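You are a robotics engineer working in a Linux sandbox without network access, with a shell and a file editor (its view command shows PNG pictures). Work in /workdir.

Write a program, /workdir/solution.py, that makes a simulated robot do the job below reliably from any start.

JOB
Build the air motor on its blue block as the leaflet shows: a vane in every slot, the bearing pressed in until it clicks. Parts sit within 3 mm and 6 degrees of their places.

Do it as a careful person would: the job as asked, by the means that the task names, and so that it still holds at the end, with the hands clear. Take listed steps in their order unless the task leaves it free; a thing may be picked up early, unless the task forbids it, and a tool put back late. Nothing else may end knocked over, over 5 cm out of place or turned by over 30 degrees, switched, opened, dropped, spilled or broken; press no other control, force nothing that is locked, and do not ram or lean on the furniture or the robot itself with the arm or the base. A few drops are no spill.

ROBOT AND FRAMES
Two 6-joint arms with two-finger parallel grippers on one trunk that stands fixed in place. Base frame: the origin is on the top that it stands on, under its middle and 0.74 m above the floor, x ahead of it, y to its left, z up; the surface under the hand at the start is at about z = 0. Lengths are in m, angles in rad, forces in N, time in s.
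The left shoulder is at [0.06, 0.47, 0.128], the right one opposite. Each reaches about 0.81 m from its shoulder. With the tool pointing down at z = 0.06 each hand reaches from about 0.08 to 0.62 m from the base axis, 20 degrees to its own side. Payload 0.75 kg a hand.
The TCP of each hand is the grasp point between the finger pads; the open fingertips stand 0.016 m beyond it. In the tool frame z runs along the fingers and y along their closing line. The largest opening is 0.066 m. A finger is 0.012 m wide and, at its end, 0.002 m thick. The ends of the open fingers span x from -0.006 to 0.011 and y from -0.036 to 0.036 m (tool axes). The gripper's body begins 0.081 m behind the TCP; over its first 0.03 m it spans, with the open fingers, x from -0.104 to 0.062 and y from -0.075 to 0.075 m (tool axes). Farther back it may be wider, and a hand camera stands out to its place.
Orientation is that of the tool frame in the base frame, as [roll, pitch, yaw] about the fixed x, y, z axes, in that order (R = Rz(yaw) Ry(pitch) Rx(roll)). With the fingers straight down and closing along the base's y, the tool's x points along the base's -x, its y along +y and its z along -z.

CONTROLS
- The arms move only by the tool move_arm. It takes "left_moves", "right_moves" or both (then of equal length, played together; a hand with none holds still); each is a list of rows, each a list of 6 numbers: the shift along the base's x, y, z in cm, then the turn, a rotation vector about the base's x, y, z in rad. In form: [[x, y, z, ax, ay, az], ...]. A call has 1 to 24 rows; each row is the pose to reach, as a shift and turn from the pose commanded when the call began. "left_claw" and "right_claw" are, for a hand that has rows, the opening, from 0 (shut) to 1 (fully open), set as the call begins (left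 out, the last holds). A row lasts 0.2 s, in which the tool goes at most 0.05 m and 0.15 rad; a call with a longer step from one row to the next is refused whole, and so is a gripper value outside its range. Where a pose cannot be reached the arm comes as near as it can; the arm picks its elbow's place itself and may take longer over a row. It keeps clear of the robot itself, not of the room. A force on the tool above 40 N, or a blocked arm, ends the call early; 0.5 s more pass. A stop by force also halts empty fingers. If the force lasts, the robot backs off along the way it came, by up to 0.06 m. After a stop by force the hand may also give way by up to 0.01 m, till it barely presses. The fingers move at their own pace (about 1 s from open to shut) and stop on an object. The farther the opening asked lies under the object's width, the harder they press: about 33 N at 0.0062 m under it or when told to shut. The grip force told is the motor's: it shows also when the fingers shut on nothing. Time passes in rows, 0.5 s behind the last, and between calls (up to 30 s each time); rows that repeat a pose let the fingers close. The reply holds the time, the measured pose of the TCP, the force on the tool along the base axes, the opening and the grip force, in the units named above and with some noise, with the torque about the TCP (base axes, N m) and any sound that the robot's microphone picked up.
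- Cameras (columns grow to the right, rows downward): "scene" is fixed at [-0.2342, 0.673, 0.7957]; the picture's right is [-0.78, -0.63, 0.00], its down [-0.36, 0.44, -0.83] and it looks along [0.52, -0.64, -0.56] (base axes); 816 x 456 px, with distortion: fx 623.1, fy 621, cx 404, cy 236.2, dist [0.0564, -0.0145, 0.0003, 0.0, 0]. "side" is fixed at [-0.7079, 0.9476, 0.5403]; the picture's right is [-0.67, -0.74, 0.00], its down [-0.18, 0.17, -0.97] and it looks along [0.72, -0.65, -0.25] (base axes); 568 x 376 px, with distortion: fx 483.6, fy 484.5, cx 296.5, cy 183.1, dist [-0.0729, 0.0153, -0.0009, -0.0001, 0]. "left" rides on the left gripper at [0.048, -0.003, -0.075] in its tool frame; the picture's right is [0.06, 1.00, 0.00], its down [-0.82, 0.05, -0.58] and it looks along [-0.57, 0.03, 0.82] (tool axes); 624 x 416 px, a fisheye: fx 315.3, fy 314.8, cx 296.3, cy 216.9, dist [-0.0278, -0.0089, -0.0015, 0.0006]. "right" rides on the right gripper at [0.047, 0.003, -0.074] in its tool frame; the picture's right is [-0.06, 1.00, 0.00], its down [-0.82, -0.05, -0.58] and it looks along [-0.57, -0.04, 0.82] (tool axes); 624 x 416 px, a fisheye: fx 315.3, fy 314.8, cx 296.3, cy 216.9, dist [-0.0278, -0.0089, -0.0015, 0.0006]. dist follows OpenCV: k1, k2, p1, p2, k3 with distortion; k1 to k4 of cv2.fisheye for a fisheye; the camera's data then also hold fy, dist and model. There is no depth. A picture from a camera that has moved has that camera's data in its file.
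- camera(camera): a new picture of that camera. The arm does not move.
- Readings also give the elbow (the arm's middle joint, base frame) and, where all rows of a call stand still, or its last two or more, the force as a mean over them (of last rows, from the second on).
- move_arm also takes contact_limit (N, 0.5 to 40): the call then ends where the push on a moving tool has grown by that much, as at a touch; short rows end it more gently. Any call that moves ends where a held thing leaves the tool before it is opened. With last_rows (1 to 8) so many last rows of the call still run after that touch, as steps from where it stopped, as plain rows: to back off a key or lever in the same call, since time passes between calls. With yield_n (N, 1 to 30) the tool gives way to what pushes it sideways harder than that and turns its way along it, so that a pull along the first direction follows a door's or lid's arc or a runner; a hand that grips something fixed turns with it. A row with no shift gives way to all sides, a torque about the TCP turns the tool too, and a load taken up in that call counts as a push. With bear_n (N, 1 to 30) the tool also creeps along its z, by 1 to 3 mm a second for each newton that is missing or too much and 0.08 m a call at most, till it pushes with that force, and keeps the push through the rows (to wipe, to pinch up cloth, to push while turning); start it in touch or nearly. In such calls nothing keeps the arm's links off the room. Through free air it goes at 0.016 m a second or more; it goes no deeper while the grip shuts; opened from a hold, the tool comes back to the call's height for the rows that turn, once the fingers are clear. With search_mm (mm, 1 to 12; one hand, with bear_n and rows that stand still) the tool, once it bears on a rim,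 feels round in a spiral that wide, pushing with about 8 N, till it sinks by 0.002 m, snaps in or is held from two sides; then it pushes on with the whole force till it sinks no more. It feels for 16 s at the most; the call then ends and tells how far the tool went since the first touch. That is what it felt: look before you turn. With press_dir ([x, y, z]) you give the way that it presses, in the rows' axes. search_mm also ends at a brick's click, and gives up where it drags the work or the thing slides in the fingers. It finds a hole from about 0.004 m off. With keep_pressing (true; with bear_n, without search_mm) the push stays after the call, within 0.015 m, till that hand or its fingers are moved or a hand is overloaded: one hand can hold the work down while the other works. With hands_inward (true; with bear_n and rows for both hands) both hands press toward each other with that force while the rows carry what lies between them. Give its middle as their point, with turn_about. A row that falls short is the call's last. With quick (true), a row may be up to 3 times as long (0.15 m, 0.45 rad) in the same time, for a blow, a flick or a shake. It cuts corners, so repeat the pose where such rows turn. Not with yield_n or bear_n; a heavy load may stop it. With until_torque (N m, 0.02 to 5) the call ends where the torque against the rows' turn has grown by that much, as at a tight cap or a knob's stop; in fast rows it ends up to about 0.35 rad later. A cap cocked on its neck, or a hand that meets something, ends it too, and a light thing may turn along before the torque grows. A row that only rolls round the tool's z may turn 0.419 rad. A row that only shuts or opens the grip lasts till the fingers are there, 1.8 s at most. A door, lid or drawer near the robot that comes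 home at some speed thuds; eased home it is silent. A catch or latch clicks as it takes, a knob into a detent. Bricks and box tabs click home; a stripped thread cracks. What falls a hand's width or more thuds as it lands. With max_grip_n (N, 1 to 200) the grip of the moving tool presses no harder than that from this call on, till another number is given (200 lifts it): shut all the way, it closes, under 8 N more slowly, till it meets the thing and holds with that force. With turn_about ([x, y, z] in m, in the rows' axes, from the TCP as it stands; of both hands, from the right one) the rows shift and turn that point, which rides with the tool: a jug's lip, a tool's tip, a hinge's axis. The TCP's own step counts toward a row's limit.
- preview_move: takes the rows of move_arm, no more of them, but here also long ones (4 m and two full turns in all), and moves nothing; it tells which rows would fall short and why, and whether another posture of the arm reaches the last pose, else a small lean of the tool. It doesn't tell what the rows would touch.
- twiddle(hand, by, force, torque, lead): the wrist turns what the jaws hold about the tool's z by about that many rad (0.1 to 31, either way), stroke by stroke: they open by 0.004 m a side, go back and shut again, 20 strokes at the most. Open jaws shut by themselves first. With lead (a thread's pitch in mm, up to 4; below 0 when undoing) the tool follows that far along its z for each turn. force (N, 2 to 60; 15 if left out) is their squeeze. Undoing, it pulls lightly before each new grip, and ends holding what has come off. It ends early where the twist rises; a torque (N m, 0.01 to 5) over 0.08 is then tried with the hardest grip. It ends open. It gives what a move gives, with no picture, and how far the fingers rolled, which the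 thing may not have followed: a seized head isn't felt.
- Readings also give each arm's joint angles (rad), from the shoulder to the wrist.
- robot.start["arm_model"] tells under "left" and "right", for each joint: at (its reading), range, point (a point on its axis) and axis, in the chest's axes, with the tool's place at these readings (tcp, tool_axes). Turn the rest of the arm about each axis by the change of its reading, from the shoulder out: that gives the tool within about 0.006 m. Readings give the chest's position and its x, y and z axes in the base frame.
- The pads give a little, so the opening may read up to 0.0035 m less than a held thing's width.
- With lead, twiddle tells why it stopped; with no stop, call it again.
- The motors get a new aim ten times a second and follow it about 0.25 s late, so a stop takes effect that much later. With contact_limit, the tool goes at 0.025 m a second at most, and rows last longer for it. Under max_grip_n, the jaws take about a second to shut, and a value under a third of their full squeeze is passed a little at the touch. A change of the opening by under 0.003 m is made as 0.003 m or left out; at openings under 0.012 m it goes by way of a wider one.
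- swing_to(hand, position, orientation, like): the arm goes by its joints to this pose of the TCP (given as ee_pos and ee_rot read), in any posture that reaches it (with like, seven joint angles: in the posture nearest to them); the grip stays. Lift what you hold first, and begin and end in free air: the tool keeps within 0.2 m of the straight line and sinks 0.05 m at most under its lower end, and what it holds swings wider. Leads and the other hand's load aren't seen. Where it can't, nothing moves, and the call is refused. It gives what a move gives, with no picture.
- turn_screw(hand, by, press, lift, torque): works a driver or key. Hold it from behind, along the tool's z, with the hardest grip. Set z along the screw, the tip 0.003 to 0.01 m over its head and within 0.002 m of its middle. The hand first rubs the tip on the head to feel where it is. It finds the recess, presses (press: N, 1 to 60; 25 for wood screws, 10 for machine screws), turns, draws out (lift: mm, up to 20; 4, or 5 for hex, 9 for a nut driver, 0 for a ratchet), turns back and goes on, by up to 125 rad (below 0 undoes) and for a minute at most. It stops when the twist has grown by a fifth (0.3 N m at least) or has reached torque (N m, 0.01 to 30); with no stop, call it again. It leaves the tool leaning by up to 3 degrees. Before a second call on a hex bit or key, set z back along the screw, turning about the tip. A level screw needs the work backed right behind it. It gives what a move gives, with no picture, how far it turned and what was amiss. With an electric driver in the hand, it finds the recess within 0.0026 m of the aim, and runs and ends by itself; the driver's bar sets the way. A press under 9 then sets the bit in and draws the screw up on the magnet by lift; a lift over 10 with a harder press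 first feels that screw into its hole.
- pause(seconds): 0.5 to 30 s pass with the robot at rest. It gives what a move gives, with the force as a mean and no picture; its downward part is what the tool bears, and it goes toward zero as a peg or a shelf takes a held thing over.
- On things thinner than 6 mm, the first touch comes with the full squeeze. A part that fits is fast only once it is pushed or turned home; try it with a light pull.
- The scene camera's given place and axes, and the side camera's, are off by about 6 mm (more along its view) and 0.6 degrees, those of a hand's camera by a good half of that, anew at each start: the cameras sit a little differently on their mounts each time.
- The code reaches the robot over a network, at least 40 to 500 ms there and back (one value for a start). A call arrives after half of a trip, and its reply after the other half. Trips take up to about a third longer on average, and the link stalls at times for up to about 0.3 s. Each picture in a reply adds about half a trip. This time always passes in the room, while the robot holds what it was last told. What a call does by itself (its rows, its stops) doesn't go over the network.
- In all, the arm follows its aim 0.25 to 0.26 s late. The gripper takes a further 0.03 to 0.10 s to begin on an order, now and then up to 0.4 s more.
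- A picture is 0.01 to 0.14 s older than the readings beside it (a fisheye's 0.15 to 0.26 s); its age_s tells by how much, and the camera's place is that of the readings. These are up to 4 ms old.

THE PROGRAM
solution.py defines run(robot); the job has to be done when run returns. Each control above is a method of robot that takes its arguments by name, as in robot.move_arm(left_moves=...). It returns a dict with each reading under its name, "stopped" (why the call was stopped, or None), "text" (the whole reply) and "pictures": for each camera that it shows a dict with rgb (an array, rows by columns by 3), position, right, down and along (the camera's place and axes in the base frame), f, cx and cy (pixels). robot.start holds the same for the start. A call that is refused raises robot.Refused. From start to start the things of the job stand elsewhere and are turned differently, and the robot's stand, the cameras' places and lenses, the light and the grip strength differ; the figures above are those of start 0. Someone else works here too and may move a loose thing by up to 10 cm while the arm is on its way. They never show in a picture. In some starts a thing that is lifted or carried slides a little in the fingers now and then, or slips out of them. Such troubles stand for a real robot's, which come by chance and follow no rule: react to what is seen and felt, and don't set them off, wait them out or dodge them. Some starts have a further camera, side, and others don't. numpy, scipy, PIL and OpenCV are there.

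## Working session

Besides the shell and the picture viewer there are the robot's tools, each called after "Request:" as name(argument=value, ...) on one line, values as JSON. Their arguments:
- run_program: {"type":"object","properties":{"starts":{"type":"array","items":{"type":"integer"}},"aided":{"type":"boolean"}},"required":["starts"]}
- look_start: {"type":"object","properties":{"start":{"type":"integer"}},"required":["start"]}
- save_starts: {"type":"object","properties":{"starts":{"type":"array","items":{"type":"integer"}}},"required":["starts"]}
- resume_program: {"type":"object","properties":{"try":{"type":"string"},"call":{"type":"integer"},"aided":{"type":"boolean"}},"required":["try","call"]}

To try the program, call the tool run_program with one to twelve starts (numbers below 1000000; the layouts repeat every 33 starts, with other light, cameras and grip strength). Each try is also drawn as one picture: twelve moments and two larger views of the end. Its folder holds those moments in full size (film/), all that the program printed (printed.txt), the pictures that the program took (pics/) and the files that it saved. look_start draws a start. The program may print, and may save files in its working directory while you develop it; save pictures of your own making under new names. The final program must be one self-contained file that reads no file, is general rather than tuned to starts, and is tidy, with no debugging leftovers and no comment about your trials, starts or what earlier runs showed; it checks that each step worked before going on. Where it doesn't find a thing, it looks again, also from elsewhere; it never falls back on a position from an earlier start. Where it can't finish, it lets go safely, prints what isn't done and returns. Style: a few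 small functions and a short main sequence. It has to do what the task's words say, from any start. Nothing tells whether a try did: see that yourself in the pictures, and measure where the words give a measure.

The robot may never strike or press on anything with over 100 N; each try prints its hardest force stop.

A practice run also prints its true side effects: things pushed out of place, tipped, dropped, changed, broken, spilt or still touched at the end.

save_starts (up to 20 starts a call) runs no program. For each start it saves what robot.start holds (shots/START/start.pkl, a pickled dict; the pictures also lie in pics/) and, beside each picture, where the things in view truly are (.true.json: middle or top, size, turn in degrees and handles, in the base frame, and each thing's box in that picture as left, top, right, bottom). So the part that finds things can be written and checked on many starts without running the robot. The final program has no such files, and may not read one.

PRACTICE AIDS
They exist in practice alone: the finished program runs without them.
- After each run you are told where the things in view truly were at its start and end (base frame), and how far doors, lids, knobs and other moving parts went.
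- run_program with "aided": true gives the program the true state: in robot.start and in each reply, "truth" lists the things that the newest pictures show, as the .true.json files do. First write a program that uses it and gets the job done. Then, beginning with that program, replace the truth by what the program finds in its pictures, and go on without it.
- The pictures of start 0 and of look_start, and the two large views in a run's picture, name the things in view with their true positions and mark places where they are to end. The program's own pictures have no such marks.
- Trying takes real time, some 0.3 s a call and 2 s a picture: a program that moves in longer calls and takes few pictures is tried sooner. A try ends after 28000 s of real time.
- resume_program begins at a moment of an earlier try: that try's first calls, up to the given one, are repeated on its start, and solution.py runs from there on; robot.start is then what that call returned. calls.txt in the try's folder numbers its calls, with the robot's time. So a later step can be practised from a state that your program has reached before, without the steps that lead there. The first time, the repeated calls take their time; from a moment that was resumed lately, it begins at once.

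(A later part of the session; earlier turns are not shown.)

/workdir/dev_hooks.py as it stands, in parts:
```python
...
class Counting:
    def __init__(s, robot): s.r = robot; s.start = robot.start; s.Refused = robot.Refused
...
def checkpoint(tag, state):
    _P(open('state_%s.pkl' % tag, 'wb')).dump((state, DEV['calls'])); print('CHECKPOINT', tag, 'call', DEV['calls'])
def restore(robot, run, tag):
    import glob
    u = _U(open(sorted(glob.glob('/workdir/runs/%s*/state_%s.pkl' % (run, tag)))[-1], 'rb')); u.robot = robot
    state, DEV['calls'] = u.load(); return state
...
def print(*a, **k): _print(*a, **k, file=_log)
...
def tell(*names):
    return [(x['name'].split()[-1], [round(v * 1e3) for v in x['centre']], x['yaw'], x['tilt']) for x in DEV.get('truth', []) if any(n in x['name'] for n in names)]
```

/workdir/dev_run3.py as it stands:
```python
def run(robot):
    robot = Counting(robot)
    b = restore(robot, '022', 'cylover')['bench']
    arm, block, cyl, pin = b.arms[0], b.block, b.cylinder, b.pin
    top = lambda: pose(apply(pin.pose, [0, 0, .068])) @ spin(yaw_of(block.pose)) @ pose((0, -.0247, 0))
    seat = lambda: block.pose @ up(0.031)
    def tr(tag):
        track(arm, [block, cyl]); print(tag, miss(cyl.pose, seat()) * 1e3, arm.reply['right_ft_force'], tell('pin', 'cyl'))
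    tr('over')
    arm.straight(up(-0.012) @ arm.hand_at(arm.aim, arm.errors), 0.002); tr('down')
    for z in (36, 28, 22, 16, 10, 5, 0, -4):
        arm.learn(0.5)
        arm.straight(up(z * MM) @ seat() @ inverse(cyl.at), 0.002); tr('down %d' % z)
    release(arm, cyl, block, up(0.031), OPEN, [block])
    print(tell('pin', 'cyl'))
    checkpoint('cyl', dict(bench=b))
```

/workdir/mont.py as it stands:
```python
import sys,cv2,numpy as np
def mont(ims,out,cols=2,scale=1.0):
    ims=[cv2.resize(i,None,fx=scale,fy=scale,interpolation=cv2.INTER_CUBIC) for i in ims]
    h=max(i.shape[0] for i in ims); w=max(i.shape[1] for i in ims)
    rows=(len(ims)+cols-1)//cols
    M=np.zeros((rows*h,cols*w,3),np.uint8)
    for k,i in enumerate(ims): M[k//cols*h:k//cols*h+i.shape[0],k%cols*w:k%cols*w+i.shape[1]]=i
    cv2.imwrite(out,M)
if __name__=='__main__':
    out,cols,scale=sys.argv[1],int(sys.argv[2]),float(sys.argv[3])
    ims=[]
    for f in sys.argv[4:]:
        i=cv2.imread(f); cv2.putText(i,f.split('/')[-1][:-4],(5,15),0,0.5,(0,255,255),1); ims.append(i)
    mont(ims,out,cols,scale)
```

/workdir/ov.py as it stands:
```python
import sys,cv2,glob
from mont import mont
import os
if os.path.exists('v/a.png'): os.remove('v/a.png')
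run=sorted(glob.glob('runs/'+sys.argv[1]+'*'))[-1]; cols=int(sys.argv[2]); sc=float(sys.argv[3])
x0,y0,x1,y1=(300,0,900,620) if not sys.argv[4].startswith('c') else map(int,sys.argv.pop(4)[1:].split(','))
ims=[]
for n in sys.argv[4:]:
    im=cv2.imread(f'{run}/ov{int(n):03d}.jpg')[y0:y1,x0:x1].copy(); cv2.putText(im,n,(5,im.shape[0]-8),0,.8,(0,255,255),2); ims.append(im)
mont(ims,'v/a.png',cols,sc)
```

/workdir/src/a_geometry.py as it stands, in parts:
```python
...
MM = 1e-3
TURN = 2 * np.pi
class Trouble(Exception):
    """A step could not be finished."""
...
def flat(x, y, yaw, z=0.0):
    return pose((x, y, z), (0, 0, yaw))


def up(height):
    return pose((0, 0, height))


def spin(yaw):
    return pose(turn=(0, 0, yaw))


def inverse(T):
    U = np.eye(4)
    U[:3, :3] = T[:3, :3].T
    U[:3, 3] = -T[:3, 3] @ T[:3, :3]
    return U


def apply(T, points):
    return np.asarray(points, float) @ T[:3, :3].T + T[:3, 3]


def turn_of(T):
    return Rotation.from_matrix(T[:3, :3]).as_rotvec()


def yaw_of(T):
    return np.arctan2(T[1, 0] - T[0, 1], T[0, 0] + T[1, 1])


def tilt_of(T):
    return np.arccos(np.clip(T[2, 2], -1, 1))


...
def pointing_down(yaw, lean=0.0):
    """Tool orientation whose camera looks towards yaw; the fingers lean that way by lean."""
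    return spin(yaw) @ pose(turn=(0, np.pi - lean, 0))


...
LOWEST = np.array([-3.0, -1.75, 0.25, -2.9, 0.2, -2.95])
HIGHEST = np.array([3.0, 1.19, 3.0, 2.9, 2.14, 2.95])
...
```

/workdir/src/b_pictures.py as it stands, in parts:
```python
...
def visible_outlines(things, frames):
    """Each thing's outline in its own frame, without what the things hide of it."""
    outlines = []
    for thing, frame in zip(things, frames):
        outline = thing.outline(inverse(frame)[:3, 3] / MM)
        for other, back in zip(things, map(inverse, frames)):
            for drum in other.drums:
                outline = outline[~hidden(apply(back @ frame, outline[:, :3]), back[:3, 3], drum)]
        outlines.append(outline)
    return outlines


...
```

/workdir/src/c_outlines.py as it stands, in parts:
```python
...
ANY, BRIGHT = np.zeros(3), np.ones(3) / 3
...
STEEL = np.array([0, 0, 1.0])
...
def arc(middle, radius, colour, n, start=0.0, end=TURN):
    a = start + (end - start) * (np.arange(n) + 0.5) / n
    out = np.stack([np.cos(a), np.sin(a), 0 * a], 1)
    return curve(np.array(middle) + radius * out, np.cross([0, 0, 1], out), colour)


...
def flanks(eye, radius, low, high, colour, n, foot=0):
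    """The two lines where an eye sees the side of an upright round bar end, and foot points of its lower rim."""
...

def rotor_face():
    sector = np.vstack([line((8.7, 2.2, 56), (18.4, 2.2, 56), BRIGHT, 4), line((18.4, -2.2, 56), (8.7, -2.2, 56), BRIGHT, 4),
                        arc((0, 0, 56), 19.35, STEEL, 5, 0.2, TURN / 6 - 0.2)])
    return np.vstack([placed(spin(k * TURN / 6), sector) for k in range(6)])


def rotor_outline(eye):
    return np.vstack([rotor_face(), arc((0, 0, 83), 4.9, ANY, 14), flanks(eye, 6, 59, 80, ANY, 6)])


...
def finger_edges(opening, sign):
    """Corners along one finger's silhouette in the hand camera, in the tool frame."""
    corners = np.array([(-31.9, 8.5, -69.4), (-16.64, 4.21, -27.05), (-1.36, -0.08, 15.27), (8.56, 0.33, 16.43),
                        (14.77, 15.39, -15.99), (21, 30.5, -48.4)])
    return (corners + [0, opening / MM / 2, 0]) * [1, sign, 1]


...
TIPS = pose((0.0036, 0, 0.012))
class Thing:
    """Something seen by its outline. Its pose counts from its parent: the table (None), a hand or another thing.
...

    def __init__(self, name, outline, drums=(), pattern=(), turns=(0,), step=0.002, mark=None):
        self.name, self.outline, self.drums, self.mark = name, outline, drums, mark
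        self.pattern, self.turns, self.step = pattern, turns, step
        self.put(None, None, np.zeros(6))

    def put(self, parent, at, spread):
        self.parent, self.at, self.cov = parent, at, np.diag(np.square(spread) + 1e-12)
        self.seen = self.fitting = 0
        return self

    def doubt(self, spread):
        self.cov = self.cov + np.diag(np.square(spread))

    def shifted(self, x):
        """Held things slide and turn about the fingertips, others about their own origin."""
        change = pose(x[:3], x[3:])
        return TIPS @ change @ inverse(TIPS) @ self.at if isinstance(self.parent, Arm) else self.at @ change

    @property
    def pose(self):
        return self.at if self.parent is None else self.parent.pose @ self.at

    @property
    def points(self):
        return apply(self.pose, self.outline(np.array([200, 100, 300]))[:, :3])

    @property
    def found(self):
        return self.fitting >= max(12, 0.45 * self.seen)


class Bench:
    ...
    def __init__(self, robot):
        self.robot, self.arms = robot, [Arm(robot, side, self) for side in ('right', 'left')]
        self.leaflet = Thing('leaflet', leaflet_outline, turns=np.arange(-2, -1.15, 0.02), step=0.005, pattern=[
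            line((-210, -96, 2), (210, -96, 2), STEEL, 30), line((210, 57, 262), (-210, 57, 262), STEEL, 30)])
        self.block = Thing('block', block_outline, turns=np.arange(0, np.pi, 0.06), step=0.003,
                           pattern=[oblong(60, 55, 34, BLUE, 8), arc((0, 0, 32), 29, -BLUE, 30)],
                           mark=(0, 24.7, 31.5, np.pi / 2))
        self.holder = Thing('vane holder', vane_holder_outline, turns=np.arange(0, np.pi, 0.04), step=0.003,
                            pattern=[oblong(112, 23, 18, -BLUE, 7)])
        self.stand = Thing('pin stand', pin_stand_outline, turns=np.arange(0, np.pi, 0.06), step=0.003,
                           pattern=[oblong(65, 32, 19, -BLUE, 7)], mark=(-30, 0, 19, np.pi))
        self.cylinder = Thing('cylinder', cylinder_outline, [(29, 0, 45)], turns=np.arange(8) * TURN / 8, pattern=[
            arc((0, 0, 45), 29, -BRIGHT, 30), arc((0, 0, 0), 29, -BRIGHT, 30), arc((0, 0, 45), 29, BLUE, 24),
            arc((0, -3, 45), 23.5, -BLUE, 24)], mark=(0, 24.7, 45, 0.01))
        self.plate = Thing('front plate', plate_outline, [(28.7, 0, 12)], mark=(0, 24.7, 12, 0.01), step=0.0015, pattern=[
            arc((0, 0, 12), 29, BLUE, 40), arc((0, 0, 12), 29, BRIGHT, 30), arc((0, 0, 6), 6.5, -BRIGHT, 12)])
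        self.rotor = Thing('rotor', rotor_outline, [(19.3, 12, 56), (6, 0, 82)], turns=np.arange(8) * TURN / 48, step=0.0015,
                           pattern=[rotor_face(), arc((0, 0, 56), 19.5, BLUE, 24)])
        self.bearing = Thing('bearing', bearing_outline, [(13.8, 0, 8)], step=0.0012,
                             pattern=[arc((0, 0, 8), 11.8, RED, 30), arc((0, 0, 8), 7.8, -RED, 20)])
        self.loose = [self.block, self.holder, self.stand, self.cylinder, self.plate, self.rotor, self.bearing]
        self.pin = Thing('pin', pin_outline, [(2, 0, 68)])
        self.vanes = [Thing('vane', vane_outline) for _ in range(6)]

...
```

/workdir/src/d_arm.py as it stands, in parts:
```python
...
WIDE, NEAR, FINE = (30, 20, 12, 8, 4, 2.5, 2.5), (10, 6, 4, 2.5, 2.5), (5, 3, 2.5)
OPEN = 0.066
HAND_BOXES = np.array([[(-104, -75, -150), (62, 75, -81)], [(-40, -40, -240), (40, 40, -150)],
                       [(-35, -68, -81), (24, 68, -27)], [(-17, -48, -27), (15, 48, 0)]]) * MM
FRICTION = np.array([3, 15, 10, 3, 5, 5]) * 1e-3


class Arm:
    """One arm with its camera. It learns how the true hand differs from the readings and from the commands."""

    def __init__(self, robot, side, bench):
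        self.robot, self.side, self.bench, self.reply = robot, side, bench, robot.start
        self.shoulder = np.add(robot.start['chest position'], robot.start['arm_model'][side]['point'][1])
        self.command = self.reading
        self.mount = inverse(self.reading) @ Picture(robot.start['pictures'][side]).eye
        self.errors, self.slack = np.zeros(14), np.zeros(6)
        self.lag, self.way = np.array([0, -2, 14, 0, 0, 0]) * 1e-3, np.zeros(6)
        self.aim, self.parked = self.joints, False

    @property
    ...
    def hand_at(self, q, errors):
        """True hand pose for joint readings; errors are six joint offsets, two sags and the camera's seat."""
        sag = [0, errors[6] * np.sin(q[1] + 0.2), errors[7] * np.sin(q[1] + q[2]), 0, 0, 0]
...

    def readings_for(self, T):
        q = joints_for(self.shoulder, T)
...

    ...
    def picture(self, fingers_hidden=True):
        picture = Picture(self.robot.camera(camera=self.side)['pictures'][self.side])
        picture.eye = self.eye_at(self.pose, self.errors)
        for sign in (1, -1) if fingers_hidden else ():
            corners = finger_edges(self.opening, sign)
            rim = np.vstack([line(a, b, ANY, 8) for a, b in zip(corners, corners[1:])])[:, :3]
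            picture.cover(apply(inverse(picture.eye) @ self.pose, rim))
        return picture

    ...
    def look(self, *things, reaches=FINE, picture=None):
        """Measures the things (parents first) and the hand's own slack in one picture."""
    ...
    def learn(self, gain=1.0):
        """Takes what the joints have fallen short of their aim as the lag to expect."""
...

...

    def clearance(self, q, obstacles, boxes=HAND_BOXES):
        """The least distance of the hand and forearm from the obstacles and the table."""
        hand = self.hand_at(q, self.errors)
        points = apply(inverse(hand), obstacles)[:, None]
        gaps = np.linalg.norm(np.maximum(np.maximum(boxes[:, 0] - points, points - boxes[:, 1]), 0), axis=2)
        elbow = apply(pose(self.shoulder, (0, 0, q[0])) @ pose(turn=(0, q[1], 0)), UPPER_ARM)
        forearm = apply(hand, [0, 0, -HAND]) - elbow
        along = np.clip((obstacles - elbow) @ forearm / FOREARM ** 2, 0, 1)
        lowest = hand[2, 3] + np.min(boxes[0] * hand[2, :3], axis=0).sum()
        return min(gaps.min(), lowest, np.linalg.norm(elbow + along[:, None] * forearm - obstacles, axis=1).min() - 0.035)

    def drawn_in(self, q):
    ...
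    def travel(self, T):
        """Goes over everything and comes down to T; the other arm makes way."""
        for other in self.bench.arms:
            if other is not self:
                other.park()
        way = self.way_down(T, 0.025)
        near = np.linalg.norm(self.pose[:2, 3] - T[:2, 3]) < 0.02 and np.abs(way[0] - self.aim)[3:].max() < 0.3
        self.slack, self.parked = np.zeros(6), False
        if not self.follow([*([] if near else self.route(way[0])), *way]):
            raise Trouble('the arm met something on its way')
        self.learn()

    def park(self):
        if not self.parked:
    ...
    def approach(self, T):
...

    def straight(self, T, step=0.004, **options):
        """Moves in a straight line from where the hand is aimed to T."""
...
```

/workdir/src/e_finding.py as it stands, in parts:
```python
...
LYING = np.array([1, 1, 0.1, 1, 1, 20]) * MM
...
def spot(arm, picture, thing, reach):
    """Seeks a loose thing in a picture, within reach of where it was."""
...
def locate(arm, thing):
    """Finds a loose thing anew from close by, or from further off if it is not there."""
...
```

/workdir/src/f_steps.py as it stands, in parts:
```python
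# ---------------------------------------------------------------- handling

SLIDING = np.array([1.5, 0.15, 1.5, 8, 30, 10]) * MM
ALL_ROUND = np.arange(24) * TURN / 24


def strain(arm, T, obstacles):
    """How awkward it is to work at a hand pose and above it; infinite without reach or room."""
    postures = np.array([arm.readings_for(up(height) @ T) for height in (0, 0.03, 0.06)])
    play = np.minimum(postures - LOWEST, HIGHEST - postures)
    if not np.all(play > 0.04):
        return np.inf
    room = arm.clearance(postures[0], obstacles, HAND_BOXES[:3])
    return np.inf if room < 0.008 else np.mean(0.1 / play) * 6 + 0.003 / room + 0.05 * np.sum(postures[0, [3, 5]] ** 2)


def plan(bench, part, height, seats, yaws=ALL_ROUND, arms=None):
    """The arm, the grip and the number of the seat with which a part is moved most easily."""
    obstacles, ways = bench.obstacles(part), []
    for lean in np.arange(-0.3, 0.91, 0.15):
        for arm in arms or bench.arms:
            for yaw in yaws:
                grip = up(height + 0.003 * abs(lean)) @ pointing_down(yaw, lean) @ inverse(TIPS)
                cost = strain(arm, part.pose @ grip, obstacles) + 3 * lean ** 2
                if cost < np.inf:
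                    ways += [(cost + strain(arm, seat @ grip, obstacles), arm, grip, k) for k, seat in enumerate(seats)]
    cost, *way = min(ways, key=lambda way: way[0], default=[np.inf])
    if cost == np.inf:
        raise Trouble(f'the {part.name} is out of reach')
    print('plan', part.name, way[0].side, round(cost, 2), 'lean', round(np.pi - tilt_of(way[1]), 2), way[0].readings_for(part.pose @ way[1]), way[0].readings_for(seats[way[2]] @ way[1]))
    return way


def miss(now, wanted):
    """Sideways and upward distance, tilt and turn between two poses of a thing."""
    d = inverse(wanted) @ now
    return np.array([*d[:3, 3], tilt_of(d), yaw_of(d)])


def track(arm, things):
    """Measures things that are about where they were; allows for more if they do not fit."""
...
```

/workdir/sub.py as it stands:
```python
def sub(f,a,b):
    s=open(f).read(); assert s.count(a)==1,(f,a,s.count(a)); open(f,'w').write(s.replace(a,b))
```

View /workdir/v/a.png

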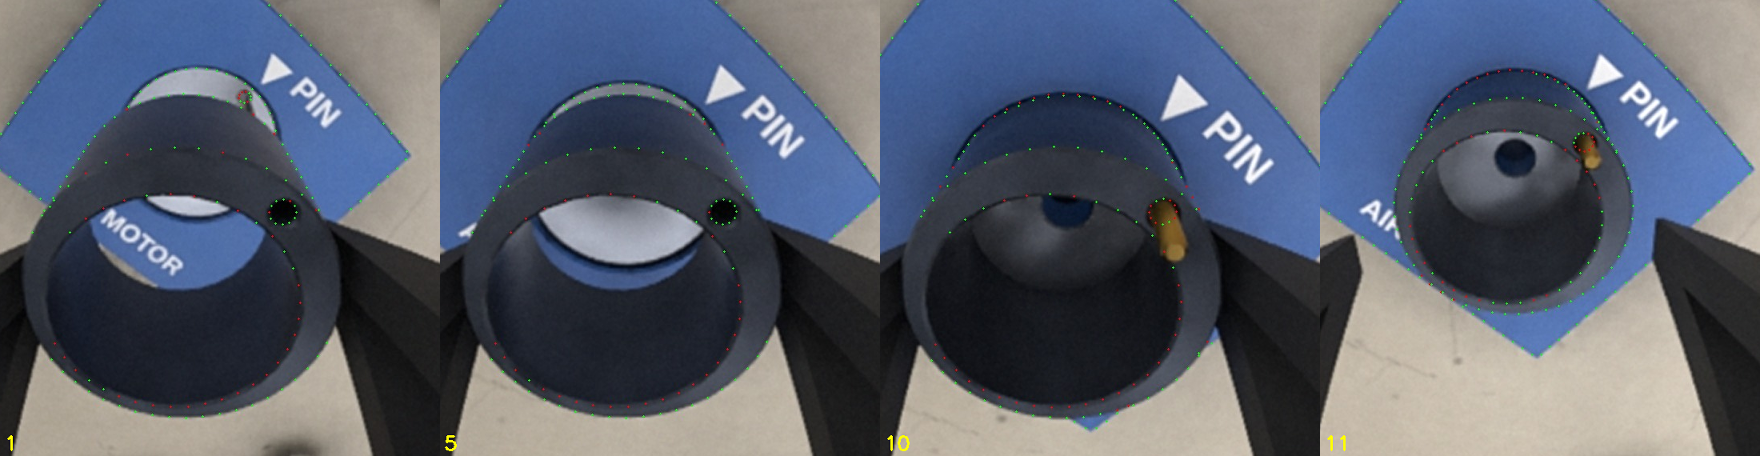

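```bash
cd /workdir
python - <<'E'
from sub import sub
sub('src/d_arm.py','''HAND_BOXES = np.array([[(-104, -75, -150), (62, 75, -81)], [(-40, -40, -240), (40, 40, -150)],
                       [(-35, -68, -81), (24, 68, -27)], [(-17, -48, -27), (15, 48, 0)]]) * MM
FRICTION = np.array([3, 15, 10, 3, 5, 5]) * 1e-3

''','''FRICTION = np.array([3, 15, 10, 3, 5, 5]) * 1e-3


def hand_boxes(opening):
    """Boxes round the gripper's body, the wrist and the fingers, in the tool frame."""
    boxes = [[(-109, -80, -150), (67, 80, -76)], [(-40, -40, -240), (40, 40, -150)], [(30, -25, -76), (67, 25, -62)]]
    for low, high in ((0, 6), (6, 12), (12, 20), (20, 43), (43, 92)):
        inner, outer = opening / MM / 2, opening / MM / 2 + 2 + min(0.45 * high, 33)
        boxes += [[(-1.4 - 0.36 * high, y0, 16 - high), (8.6 + 0.19 * high, y1, 16 - low)]
                  for y0, y1 in ((inner, outer), (-outer, -inner))]
    return np.array(boxes) * MM

''')
sub('src/d_arm.py','''    def clearance(self, q, obstacles, boxes=HAND_BOXES):
        """The least distance of the hand and forearm from the obstacles and the table."""
        hand = self.hand_at(q, self.errors)
        points = apply(inverse(hand), obstacles)[:, None]
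        gaps = np.linalg.norm(np.maximum(np.maximum(boxes[:, 0] - points, points - boxes[:, 1]), 0), axis=2)
''','''    def clearance(self, q, obstacles, opening=OPEN):
        """The least distance of the hand and forearm from the obstacles, and of the gripper's body from the table."""
        hand, boxes = self.hand_at(q, self.errors), hand_boxes(opening)
        points = apply(inverse(hand), obstacles)
        points = points[np.all(np.abs(points + [0.02, 0, 0.1]) < [0.14, 0.13, 0.17], 1), None]
        gaps = np.linalg.norm(np.maximum(np.maximum(boxes[:, 0] - points, points - boxes[:, 1]), 0), axis=2)
''')
sub('src/d_arm.py','''        return min(gaps.min(), lowest, np.linalg.norm(elbow + along[:, None] * forearm - obstacles, axis=1).min() - 0.035)
''','''        beside = np.linalg.norm(elbow + along[:, None] * forearm - obstacles, axis=1).min() - 0.04
        return min(gaps.min(initial=0.05), lowest, beside)
''')
sub('src/c_outlines.py','''        return apply(self.pose, self.outline(np.array([200, 100, 300]))[:, :3])
''','''        rims = [arc((0, 0, z), radius, ANY, 16) for radius, low, high in self.drums for z in (high, (low + high) / 2)]
        return apply(self.pose, np.vstack([self.outline(np.array([200, 100, 300])), *rims])[:, :3])
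''')
open('src/f_steps.py','w').write('''# ---------------------------------------------------------------- handling

SLIDING = np.array([1.5, 0.15, 1.5, 8, 30, 10]) * MM
ALL_ROUND = np.arange(24) * TURN / 24
GENTLY = np.array([0.3, 0.7, 0.7, 0.3, 0.7, 0.3])


def strain(arm, T, obstacles, opening):
    """How awkward it is to work at a hand pose and above it; infinite without reach or room."""
    postures = np.array([arm.readings_for(up(height) @ T) for height in (0, 0.03, 0.06)])
    play = np.minimum(postures - LOWEST, HIGHEST - postures)
    if not np.all(play > 0.04):
        return np.inf
    room = arm.clearance(postures[0], obstacles, opening)
    return np.inf if room < 0.001 else np.mean(0.6 / play) + 0.002 / room + 0.05 * np.sum(postures[0, [3, 5]] ** 2)


def plan(bench, part, seats, yaws=ALL_ROUND, arms=None):
    """The arm, the grip and the number of the seat with which a part is moved most easily."""
    obstacles, ways = bench.obstacles(part), []
    for lean in np.arange(-0.3, 0.91, 0.15):
        for arm in arms or bench.arms:
            for yaw in yaws:
                grip = up(part.hold + 0.003 * abs(lean)) @ pointing_down(yaw, lean) @ inverse(TIPS)
                cost = strain(arm, part.pose @ grip, obstacles, part.opening) + 3 * lean ** 2
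                if cost < np.inf:
                    ways += [(cost + strain(arm, seat @ grip, obstacles, part.width + 0.006), arm, grip, k)
                             for k, seat in enumerate(seats)]
    cost, *way = min(ways, key=lambda way: way[0], default=[np.inf])
    if cost == np.inf:
        raise Trouble(f'the {part.name} is out of reach')
    print('plan', part.name, way[0].side, round(cost, 2), 'lean', round(np.pi - tilt_of(way[1]), 2), way[0].readings_for(part.pose @ way[1]), way[0].readings_for(seats[way[2]] @ way[1]))
    return way


def miss(now, wanted):
    """Sideways and upward distance, tilt and turn between two poses of a thing."""
    d = inverse(wanted) @ now
    return np.array([*d[:3, 3], tilt_of(d), yaw_of(d)])


def track(arm, things):
    """Measures things that are about where they were; allows for more if they do not fit."""
    picture = arm.picture()
    for thing in things:
        if thing.parent in (None, arm):
            thing.doubt(0.2 * (SLIDING if thing.parent else LYING))
    if arm.look(*things, reaches=NEAR, picture=picture):
        return
    for thing in things:
        if thing.parent is None and not thing.found:
            spot(arm, picture, thing, 0.03)
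        elif not thing.found:
            thing.doubt(1.5 * (SLIDING if thing.parent is arm else LYING))
    if not arm.look(*things, reaches=WIDE[2:], picture=picture):
        raise Trouble('lost sight ' + str([(t.name, t.seen, t.fitting) for t in things]))


def settle(arm, things, wanted, good, tries=8):
    """Looks and comes down anew till the hand is at wanted() well enough."""
    for k in range(tries):
        track(arm, things)
        if good():
            break
        arm.learn(1 if k < 2 else 0.6)
        arm.approach(wanted())


def pick(arm, part, grip):
    clear = part.height - part.hold + 0.01
    arm.grip(part.opening)
    arm.travel(up(clear + 0.01) @ part.pose @ grip)

    def good():
        m = miss(pose(apply(arm.pose, TIPS[:3, 3])) @ arm.pose * 1, np.eye(4)) * 0 + miss(arm.pose @ inverse(grip), up(clear) @ part.pose)
        print(' pick', part.name, np.round(m * 1e3, 1), part.seen, part.fitting)
        return np.abs(m[:2]).max() < 0.001 and abs(m[2]) < 0.003 and m[3] < 0.02 and abs(m[4]) < 0.02
    settle(arm, [thing for thing in (part.parent, part) if thing], lambda: up(clear) @ part.pose @ grip, good)
    for height in (0.006, 0):
        arm.learn(GENTLY)
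        arm.straight(up(height) @ part.pose @ grip)
        print(' down', miss(arm.pose @ inverse(grip), up(height) @ part.pose) * 1e3, (arm.joints + arm.slack - arm.aim) * 1e3)
    arm.grip(0)
    print(' width', arm.opening, arm.reply[arm.side + '_grip_force'])
    off = inverse(TIPS) @ inverse(arm.pose) @ part.pose @ grip @ TIPS
    before = TIPS @ pose(off[:3, 3] * [1, 0, 1], turn_of(off) * [0, 1, part.name != 'vane']) @ inverse(grip @ TIPS)
    part.put(arm, before, SLIDING)
    arm.learn(GENTLY); wanted = up(0.04) @ arm.pose
    arm.straight(wanted, 0.006)
    print(' lift', (arm.pose[:3, 3] - wanted[:3, 3]) * 1e3, (arm.joints + arm.slack - arm.aim) * 1e3)
    track(arm, [part])
    print(' held', part.seen, part.fitting, np.round((part.at[:3, 3] - before[:3, 3]) * 1e3, 1), np.round(turn_of(part.at @ inverse(before)) * 1e3), np.round(np.sqrt(np.diag(part.cov)) * 1e3, 2))


def hover(arm, part, mouth, around, tolerance, gap=0.004):
    def good():
        m = miss(part.pose, mouth())
        print(' over', part.name, np.round(m * 1e3, 2), [(t.seen, t.fitting) for t in around + [part]], np.round(np.sqrt(np.diag(part.cov)) * 1e3, 2))
        return np.all(np.abs(m[:2]) < tolerance[:2]) and 0.001 < m[2] < 0.006 and m[3] < 0.02 and abs(m[4]) < tolerance[2]
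    arm.travel(up(gap + 0.006) @ mouth() @ inverse(part.at))
    settle(arm, around + [part], lambda: up(gap) @ mouth() @ inverse(part.at), good)


def lower(arm, part, seat, around, heights):
    """Lowers the part to the given heights over its seat, taking aim at each; tells where it came to rest."""
    free = arm.push
    for height in heights:
        arm.learn(GENTLY)
        arm.straight(up(height) @ seat() @ inverse(part.at), 0.002)
        track(arm, around + [part])
        m = miss(part.pose, seat())
        print(' lower', part.name, round(height * 1e3, 1), np.round(m * 1e3, 2), np.round(arm.push - free, 1), [(t.seen, t.fitting) for t in around + [part]], tell(part.name))
        if arm.push - free > 6 and m[2] > height + 0.001:
            break
    return m[2]


def release(arm, part, parent, at, around):
    arm.grip(part.width + 0.008)
    part.put(parent, at, LYING * [.5, .5, 20, 1, 1, 1])
    arm.straight(up(0.04) @ arm.pose, 0.008)
    arm.grip(OPEN)
    arm.look(*around, part, reaches=NEAR)
    print(' placed', part.name, miss(part.at, at) * 1e3, part.seen, part.fitting, tell(part.name))
''')
sub('src/f_steps.py','miss(pose(apply(arm.pose, TIPS[:3, 3])) @ arm.pose * 1, np.eye(4)) * 0 + ','')
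sub('src/d_arm.py','''    @property
    def pose(self):
        return self.hand_at''','''    @property
    def push(self):
        return self.reply[self.side + '_ft_force'][2]

    @property
    def pose(self):
        return self.hand_at''')
open('dev_hooks.py','a').write('''def sizes(b):
    for t, v in ((b.pin, (4, 68, 30, 24)), (b.cylinder, (58, 45, 30, 66)), (b.rotor, (12, 83, 70, 34)), (b.plate, (57.5, 12, 6.5, 66)), (b.bearing, (28, 8, 6, 46)), *[(v, (3, 44, 36, 20)) for v in b.vanes]):
        t.width, t.height, t.hold, t.opening = np.array(v) * MM
''')
open('dev_run3.py','w').write('''def run(robot):
    robot = Counting(robot)
    b = restore(robot, '023', 'cyl')['bench']; sizes(b)
    arm, block, cyl, pin, rotor = b.arms[0], b.block, b.cylinder, b.pin, b.rotor
    pin.put(block, pose((0, .0247, .0197)), np.array([.3, .3, .3, 10, 10, 0]) * MM)
    locate(arm, rotor)
    homes = [flat(0, 0, k * TURN / 6, 0.019) for k in range(6)]
    _, grip, k = plan(b, rotor, [block.pose @ h for h in homes], arms=[arm])
    pick(arm, rotor, grip)
    checkpoint('rotorheld', dict(bench=b))
    seat = lambda: block.pose @ homes[k]
    hover(arm, rotor, lambda: up(0.057) @ seat(), [block], np.array([.001, .001, .02]))
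    lower(arm, rotor, seat, [block], np.array([49, 42, 30, 20, 15, 9, 3, -3]) * MM)
    release(arm, rotor, block, homes[k], [block, cyl])
    checkpoint('rotor', dict(bench=b))
    locate(arm, b.holder)
    slots = [flat(0, 0, k * TURN / 6, 0.012) @ pose((0.0143, 0, 0)) for k in range(6)]
    for vane in b.vanes[:2]:
        homes = [s @ spin(a) for s in slots for a in (0, np.pi)]
        _, grip, k = plan(b, vane, [up(0.031) @ rotor.pose @ h for h in homes], yaws=(0, np.pi), arms=[arm])
        slots.pop(k // 2); print('slot', k)
        pick(arm, vane, grip)
        checkpoint('vaneheld', dict(bench=b))
        seat = lambda: rotor.pose @ homes[k]
        hover(arm, vane, lambda: up(0.044) @ seat(), [block, cyl, rotor], np.array([.0007, .0004, .02]))
        lower(arm, vane, seat, [block, cyl, rotor], np.array([40, 31]) * MM)
        release(arm, vane, rotor, homes[k], [block, cyl, rotor])
    checkpoint('vane2', dict(bench=b))
''')
E
./build.sh dev_hooks.py dev_run3.py
```

```text
(no output)
```

Request:
resume_program(try="023_start0", call=102, aided=true)

```text
start 0: the program crashed; ended at 291 s after 61 calls; force stops 0; side effects: motor vane5 is still touched; picture: runs/024_start0/film.png
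truly, at the start (base frame, m): motor bench block middle [0.304, -0.149, 0.017], turned 176.0 degrees; motor cylinder middle [0.36, -0.007, 0.023], turned 37.0 degrees; dowel pin middle [0.164, 0.082, 0.039], turned -120.0 degrees; motor rotor middle [0.117, -0.018, 0.042], turned -88.0 degrees; rotor vane middle [0.266, -0.291, 0.028], turned 23.0 degrees; rotor vane middle [0.279, -0.324, 0.028], turned 23.0 degrees; rotor vane middle [0.293, -0.357, 0.028], turned 23.0 degrees; rotor vane middle [0.307, -0.391, 0.028], turned 23.0 degrees; rotor vane middle [0.321, -0.424, 0.028], turned 23.0 degrees; rotor vane middle [0.335, -0.457, 0.028], turned 23.0 degrees; front end plate middle [0.127, -0.32, 0.006], turned 47.0 degrees; ball bearing middle [0.512, -0.399, 0.004], turned 157.0 degrees; vane holder middle [0.3, -0.374, 0.009], turned -67.0 degrees; fuse stand middle [0.275, 0.74, 0.007], turned 0.0 degrees; air motor leaflet middle [0.565, -0.068, 0.133], turned -88.0 degrees
truly, at the end (base frame, m): motor bench block middle [0.304, -0.149, 0.017], turned 176.0 degrees; motor cylinder middle [0.304, -0.149, 0.053], turned 176.0 degrees; dowel pin middle [0.302, -0.174, 0.053], turned -147.0 degrees; motor rotor middle [0.304, -0.149, 0.061], turned -123.0 degrees; rotor vane middle [0.266, -0.291, 0.028], turned 23.0 degrees; rotor vane middle [0.28, -0.325, 0.028], turned 23.0 degrees; rotor vane middle [0.294, -0.358, 0.028], turned 23.0 degrees; rotor vane middle [0.308, -0.391, 0.028], turned 23.0 degrees; rotor vane middle [0.322, -0.424, 0.028], turned 23.0 degrees; rotor vane middle [0.311, -0.137, 0.103], turned 57.0 degrees; front end plate middle [0.127, -0.32, 0.006], turned 47.0 degrees; ball bearing middle [0.512, -0.399, 0.004], turned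 157.0 degrees; air motor leaflet middle [0.565, -0.068, 0.133], turned -88.0 degrees; vane holder middle [0.301, -0.374, 0.009], turned -67.0 degrees; rotor holder middle [0.186, 0.114, 0.01], turned -118.0 degrees; fuse stand middle [0.275, 0.74, 0.007], turned 0.0 degrees
Traceback (most recent call last):
  File "solution.py", line 963, in run
    hover(arm, vane, lambda: up(0.044) @ seat(), [block, cyl, rotor], np.array([.0007, .0004, .02]))
    ~~~~~^^^^^^^^^^^^^^^^^^^^^^^^^^^^^^^^^^^^^^^^^^^^^^^^^^^^^^^^^^^^^^^^^^^^^^^^^^^^^^^^^^^^^^^^^^^
  File "solution.py", line 851, in hover
    settle(arm, around + [part], lambda: up(gap) @ mouth() @ inverse(part.at), good)
    ~~~~~~^^^^^^^^^^^^^^^^^^^^^^^^^^^^^^^^^^^^^^^^^^^^^^^^^^^^^^^^^^^^^^^^^^^^^^^^^^
  File "solution.py", line 812, in settle
    track(arm, things)
    ~~~~~^^^^^^^^^^^^^
  File "solution.py", line 806, in track
    raise Trouble('lost sight ' + str([(t.name, t.seen, t.fitting) for t in things]))
<run_path>.Trouble: lost sight [('block', 74, 74), ('cylinder', 124, 92), ('rotor', 98, 87), ('vane', 15, 10)]
```

```bash
cd /workdir && cat runs/024*/log.txt | cut -c1-250
```

```text
[1 c105] spot rotor 0.55 92 74 [ 7.11 -2.53] 30.4
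plan rotor right 1.15 lean 0.0 [ 1.43  0.41  1.5   0.03  1.24 -0.1 ] [ 0.91  0.23  1.71  0.03  1.21 -0.01]
[2 c109] pick rotor [  6.1  -7.6   4.2  45.2 -30.7] 93 74
[3 c111] pick rotor [ 0.3  0.9 -0.3  2.9 -6.8] 96 78
 down [-0.17  0.19 -1.03  2.72  0.  ] [ 0.12 -1.19  5.48  0.75 -6.92 -0.12]
 down [ 0.11  0.73 -0.34  2.76  0.41] [ 0.3   0.02  1.12  0.9  -3.76 -0.41]
 width 0.0114 32.6
 lift [-0.21 -0.63 -4.98] [-0.57  8.84  3.24  1.96 -1.57 -4.61]
[4 c116] held 51 31 [ 1.8 -0.5 -0.5] [ 6. 36. -4.] [0.3  0.08 0.55 4.69 8.32 5.75]
CHECKPOINT rotorheld call 116
[5 c119] over rotor [ 2.12 -1.33 12.18  4.13  2.38] [(114, 95), (51, 33)] [0.27 0.06 0.51 3.8  6.8  5.02]
[6 c121] over rotor [ 1.39  1.82  2.07  6.71 -2.93] [(112, 95), (51, 34)] [0.26 0.05 0.49 3.52 6.38 4.72]
[7 c123] over rotor [-0.84 -0.6   4.47  3.56 -2.26] [(111, 89), (51, 35)] [0.25 0.05 0.49 3.39 6.39 4.56]
[8 c125] lower rotor 49.0 [-0.75 -0.43 48.42  3.78 -1.85] 0.2 [(107, 85), (51, 32)] [('rotor', [303, -149, 109], -124.0, 2), ('vane', [266, -291, 28], 23.0, 0), ('vane', [279, -324, 28], 23.0, 0), ('vane', [293, -357, 28], 23.0, 0), ('vane', [307, -3
[9 c127] lower rotor 42.0 [-0.67 -0.37 41.21  4.6   2.48] 0.2 [(107, 84), (51, 34)] [('rotor', [303, -149, 103], -124.0, 2), ('vane', [266, -291, 28], 23.0, 0), ('vane', [279, -324, 28], 23.0, 0), ('vane', [293, -357, 28], 23.0, 0), ('vane', [307, -3
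[10 c129] lower rotor 30.0 [-0.64  0.18 30.49  0.54  4.81] -0.7 [(105, 84), (51, 33)] [('rotor', [303, -148, 92], -124.0, 2), ('vane', [266, -291, 28], 23.0, 0), ('vane', [279, -324, 28], 23.0, 0), ('vane', [293, -357, 28], 23.0, 0), ('vane', [307, -
[11 c131] lower rotor 20.0 [-0.26  0.56 20.01  0.59  4.81] -0.2 [(104, 79), (51, 34)] [('rotor', [304, -148, 81], -124.0, 2), ('vane', [266, -291, 28], 23.0, 0), ('vane', [279, -324, 28], 23.0, 0), ('vane', [293, -357, 28], 23.0, 0), ('vane', [307, -
[12 c133] lower rotor 15.0 [-1.17 -0.   15.12  8.05  1.22] 0.1 [(102, 78), (51, 34)] [('rotor', [303, -148, 75], -124.0, 2), ('vane', [266, -291, 28], 23.0, 0), ('vane', [279, -324, 28], 23.0, 0), ('vane', [293, -357, 28], 23.0, 0), ('vane', [307, -3
[13 c135] lower rotor 9.0 [-0.51 -1.18 10.04  6.84 -1.02] 0.0 [(105, 82), (52, 40)] [('rotor', [304, -149, 70], -124.0, 2), ('vane', [266, -291, 28], 23.0, 0), ('vane', [279, -324, 28], 23.0, 0), ('vane', [293, -357, 28], 23.0, 0), ('vane', [307, -39
[14 c137] lower rotor 3.0 [-0.36 -1.35  3.35  9.72  0.15] 0.8 [(105, 79), (52, 35)] [('rotor', [304, -149, 63], -123.0, 1), ('vane', [266, -291, 28], 23.0, 0), ('vane', [279, -324, 28], 23.0, 0), ('vane', [293, -357, 28], 23.0, 0), ('vane', [307, -39
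[15 c139] lower rotor -3.0 [0.4  0.24 0.78 7.09 0.98] 13.1 [(103, 78), (52, 28)] [('rotor', [304, -149, 61], -123.0, 0), ('vane', [266, -291, 28], 23.0, 0), ('vane', [279, -324, 28], 23.0, 0), ('vane', [293, -357, 28], 23.0, 0), ('vane', [307, -391, 
[16 c143] placed rotor [0.06 0.16 1.72 0.14 3.9 ] 96 83 [('rotor', [304, -149, 61], -123.0, 0), ('vane', [266, -291, 28], 23.0, 0), ('vane', [279, -324, 28], 23.0, 0), ('vane', [293, -357, 28], 23.0, 0), ('vane', [307, -391, 28], 23.0, 0), ('vane', [
CHECKPOINT rotor call 143
[17 c146] spot vane holder 0.78 106 79 [ 2.17 -5.32] 111.7
plan vane right 1.92 lean 0.0 [ 0.03 -0.07  2.29  0.03  0.93 -0.3 ] [ 0.91  0.26  1.62  0.03  1.26 -0.02]
slot 3
[18 c150] pick vane [-0.8  1.   9.5  8.8 17. ] 74 56
[19 c152] pick vane [-0.2  0.7 -0.4  2.  -2.8] 74 49
 down [-0.28  0.63  0.34  2.42 -1.74] [-3.88  1.16 -2.71  2.83  2.1  -3.74]
 down [-0.11  0.48 -0.25  4.22  5.85] [ 2.11  0.31  0.68 -4.93 -2.33 -0.85]
 width 0.0018 33.4
 lift [0.71 0.41 3.76] [ 4.95 -7.81 -5.89 -5.62  7.74  1.47]
[20 c157] held 27 26 [-1.3 -0.2 -0.2] [  4. -12.   3.] [ 0.84  0.12  1.41  4.36 23.86  9.6 ]
CHECKPOINT vaneheld call 157
[21 c161] over vane [ 3.04 -5.35  9.54  4.54 -7.37] [(77, 77), (123, 84), (98, 81), (19, 15)] [ 0.84  0.12  1.43  4.3  24.19  9.5 ]
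[22 c163][23 c163]
```

```bash
cd /workdir && python ov.py 024 4 1.0 c400,100,860,620 4 7 16 19 20 21 22 23
```

```text
(no output)
```

View /workdir/v/a.png

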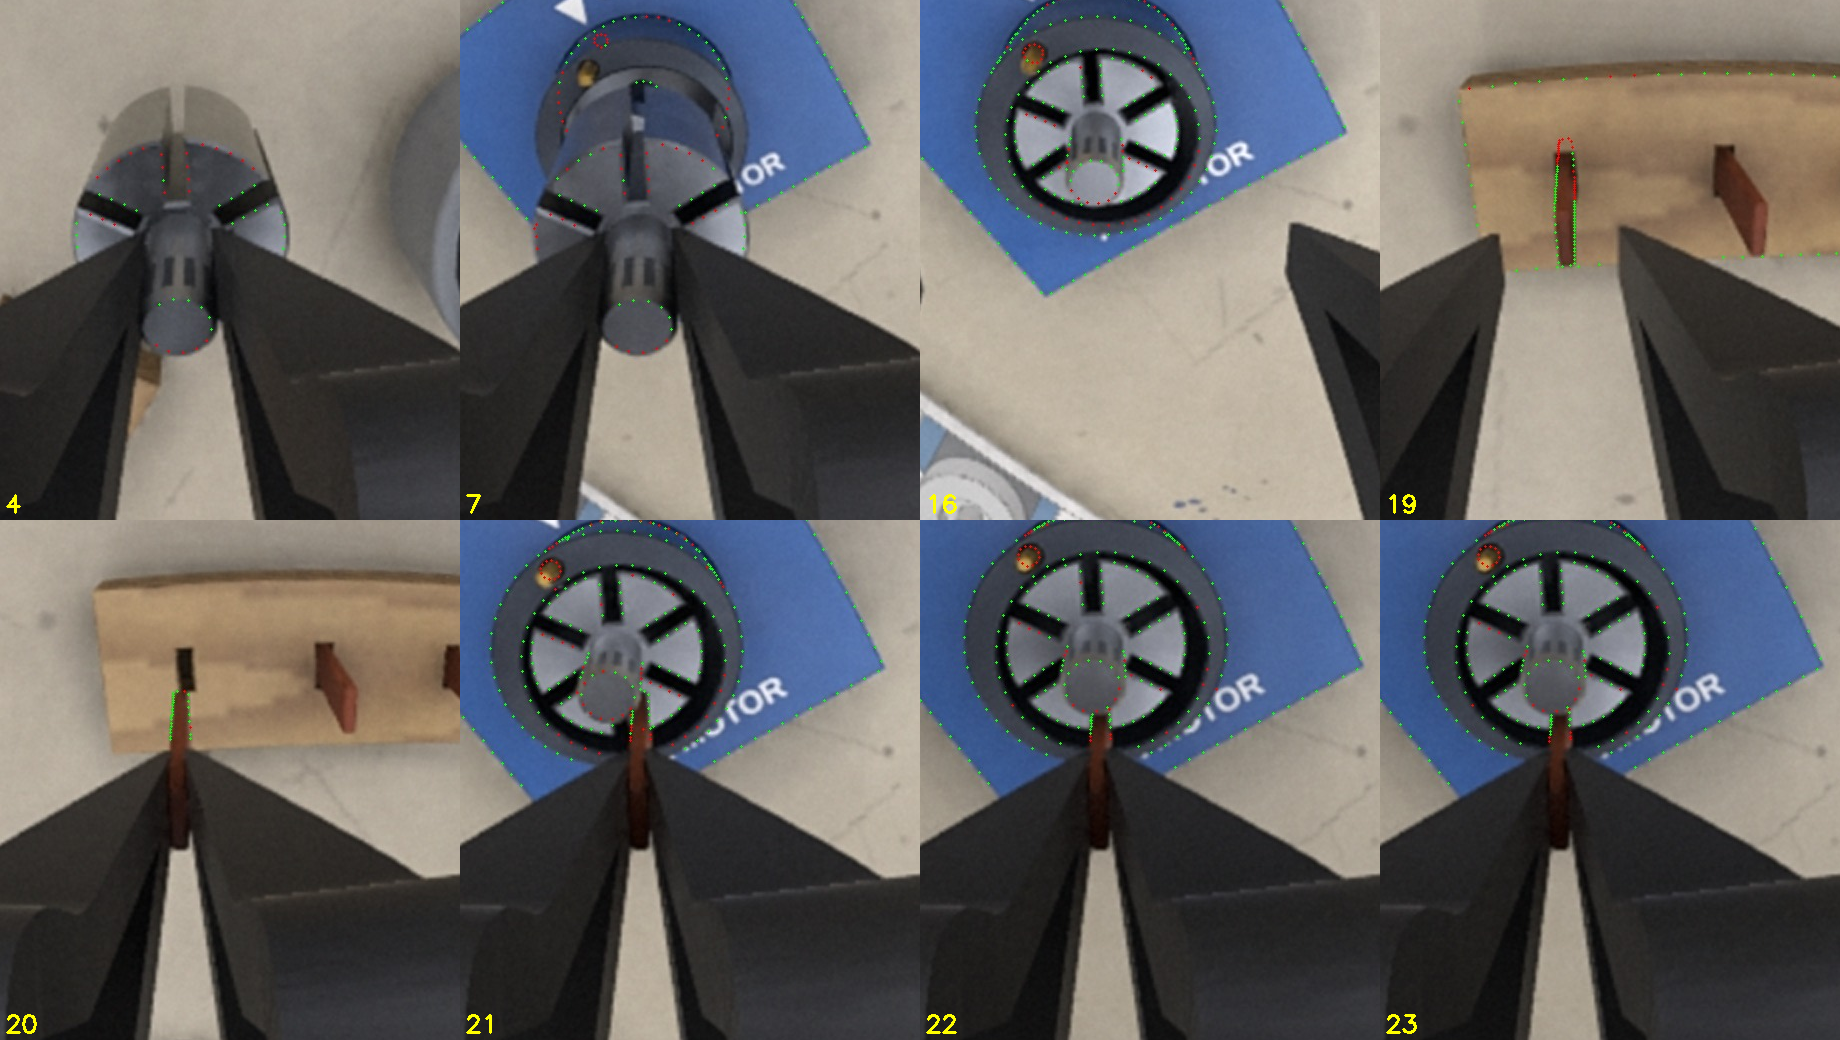

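```bash
cd /workdir && python - <<'E'
from sub import sub
sub('src/d_arm.py','''            corners = finger_edges(self.opening, sign)
''','''            corners = finger_edges(self.opening, sign) + np.outer([2, 2, 1, 0, 0, 0], [0, sign, 0])
''')
sub('src/b_pictures.py','''            for drum in other.drums:
''','''            if other is not thing:
                outline = outline[apply(back @ frame, outline[:, :3])[:, 2] > other.deck * MM]
            for drum in other.drums:
''')
sub('src/c_outlines.py','''    def __init__(self, name, outline, drums=(), pattern=(), turns=(0,), step=0.002, mark=None):
        self.name, self.outline, self.drums, self.mark = name, outline, drums, mark
''','''    def __init__(self, name, outline, drums=(), deck=-np.inf, pattern=(), turns=(0,), step=0.002, mark=None):
        self.name, self.outline, self.drums, self.deck, self.mark = name, outline, drums, deck, mark
''')
sub('src/c_outlines.py',"Thing('block', block_outline, turns","Thing('block', block_outline, deck=33, turns")
sub('src/c_outlines.py',"vane_holder_outline, turns","vane_holder_outline, deck=19, turns")
sub('src/c_outlines.py',"pin_stand_outline, turns","pin_stand_outline, deck=20, turns")
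sub('src/c_outlines.py','''def rotor_face():''','''def rotor_face(rim):''')
sub('src/c_outlines.py','''19.35, STEEL, 5,''','''19.35, rim, 5,''')
sub('src/c_outlines.py','''    return np.vstack([rotor_face(), arc((0, 0, 83), 4.9, ANY, 14), flanks(eye, 6, 59, 80, ANY, 6)])''','''    return np.vstack([rotor_face(ANY), arc((0, 0, 83), 4.9, ANY, 14), flanks(eye, 6, 59, 80, ANY, 6),
                      flanks(eye, 19.6, 12.3, 55, ANY, 6, 20)])''')
sub('src/c_outlines.py','[rotor_face(), arc','[rotor_face(STEEL), arc')
sub('src/d_arm.py','''        self.aim, self.parked = self.joints, False
''','''        self.aim, self.usual_lag, self.parked = self.joints, self.lag, False
''')
sub('src/d_arm.py','''        self.slack, self.parked = np.zeros(6), False
''','''        self.slack, self.lag, self.parked = np.zeros(6), self.usual_lag, False
''')
sub('src/d_arm.py','''            raise Trouble('the arm met something on its way')
        self.learn()
''','''            raise Trouble('the arm met something on its way')
        self.learn()
        self.usual_lag = self.lag
''')
sub('src/f_steps.py','''                    ways += [(cost + strain(arm, seat @ grip, obstacles, part.width + 0.006), arm, grip, k)
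''','''                    ways += [(cost + strain(arm, seat @ grip, obstacles, part.width + 0.006)
                              + 50 * (bench.block.pose - seat)[:2, 3] @ (seat @ spin(yaw))[:2, 0], arm, grip, k)
''')
sub('src/f_steps.py','up(gap + 0.006) @ mouth()','up(gap + 0.01) @ mouth()')
sub('dev_hooks.py','''def sizes(b):
''','''def sizes(b):
    for t in b.loose + b.vanes + [b.pin]: t.deck = {'block': 33, 'vane holder': 19, 'pin stand': 20}.get(t.name, -np.inf)
    for a in b.arms: a.usual_lag = getattr(a, 'usual_lag', np.array([0, -2, 14, 0, 0, 0]) * 1e-3)
''')
sub('dev_hooks.py',"if any(n in x['name'] for n in names)]","if any(x['name'].endswith(n) for n in names) and x['centre'][2] > 0.035]")
open('dev_run3.py','w').write('''def run(robot):
    robot = Counting(robot)
    b = restore(robot, '024', 'rotor')['bench']; sizes(b)
    arm, block, cyl, pin, rotor = b.arms[0], b.block, b.cylinder, b.pin, b.rotor
    locate(arm, b.holder)
    slots = [flat(0, 0, k * TURN / 6, 0.012) @ pose((0.0143, 0, 0)) for k in range(6)]
    for vane in b.vanes:
        homes = [s @ spin(a) for s in slots for a in (0, np.pi)]
        _, grip, k = plan(b, vane, [up(0.031) @ rotor.pose @ h for h in homes], yaws=(0, np.pi), arms=[arm])
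        slots.pop(k // 2); print('slot', k)
        pick(arm, vane, grip)
        seat = lambda: rotor.pose @ homes[k]
        hover(arm, vane, lambda: up(0.044) @ seat(), [block, cyl, rotor], np.array([.0007, .0004, .02]))
        lower(arm, vane, seat, [block, cyl, rotor], np.array([40, 31]) * MM)
        release(arm, vane, rotor, homes[k], [block, cyl, rotor])
    checkpoint('vanes', dict(bench=b))
''')
E
./build.sh dev_hooks.py dev_run3.py
```

```text
(no output)
```

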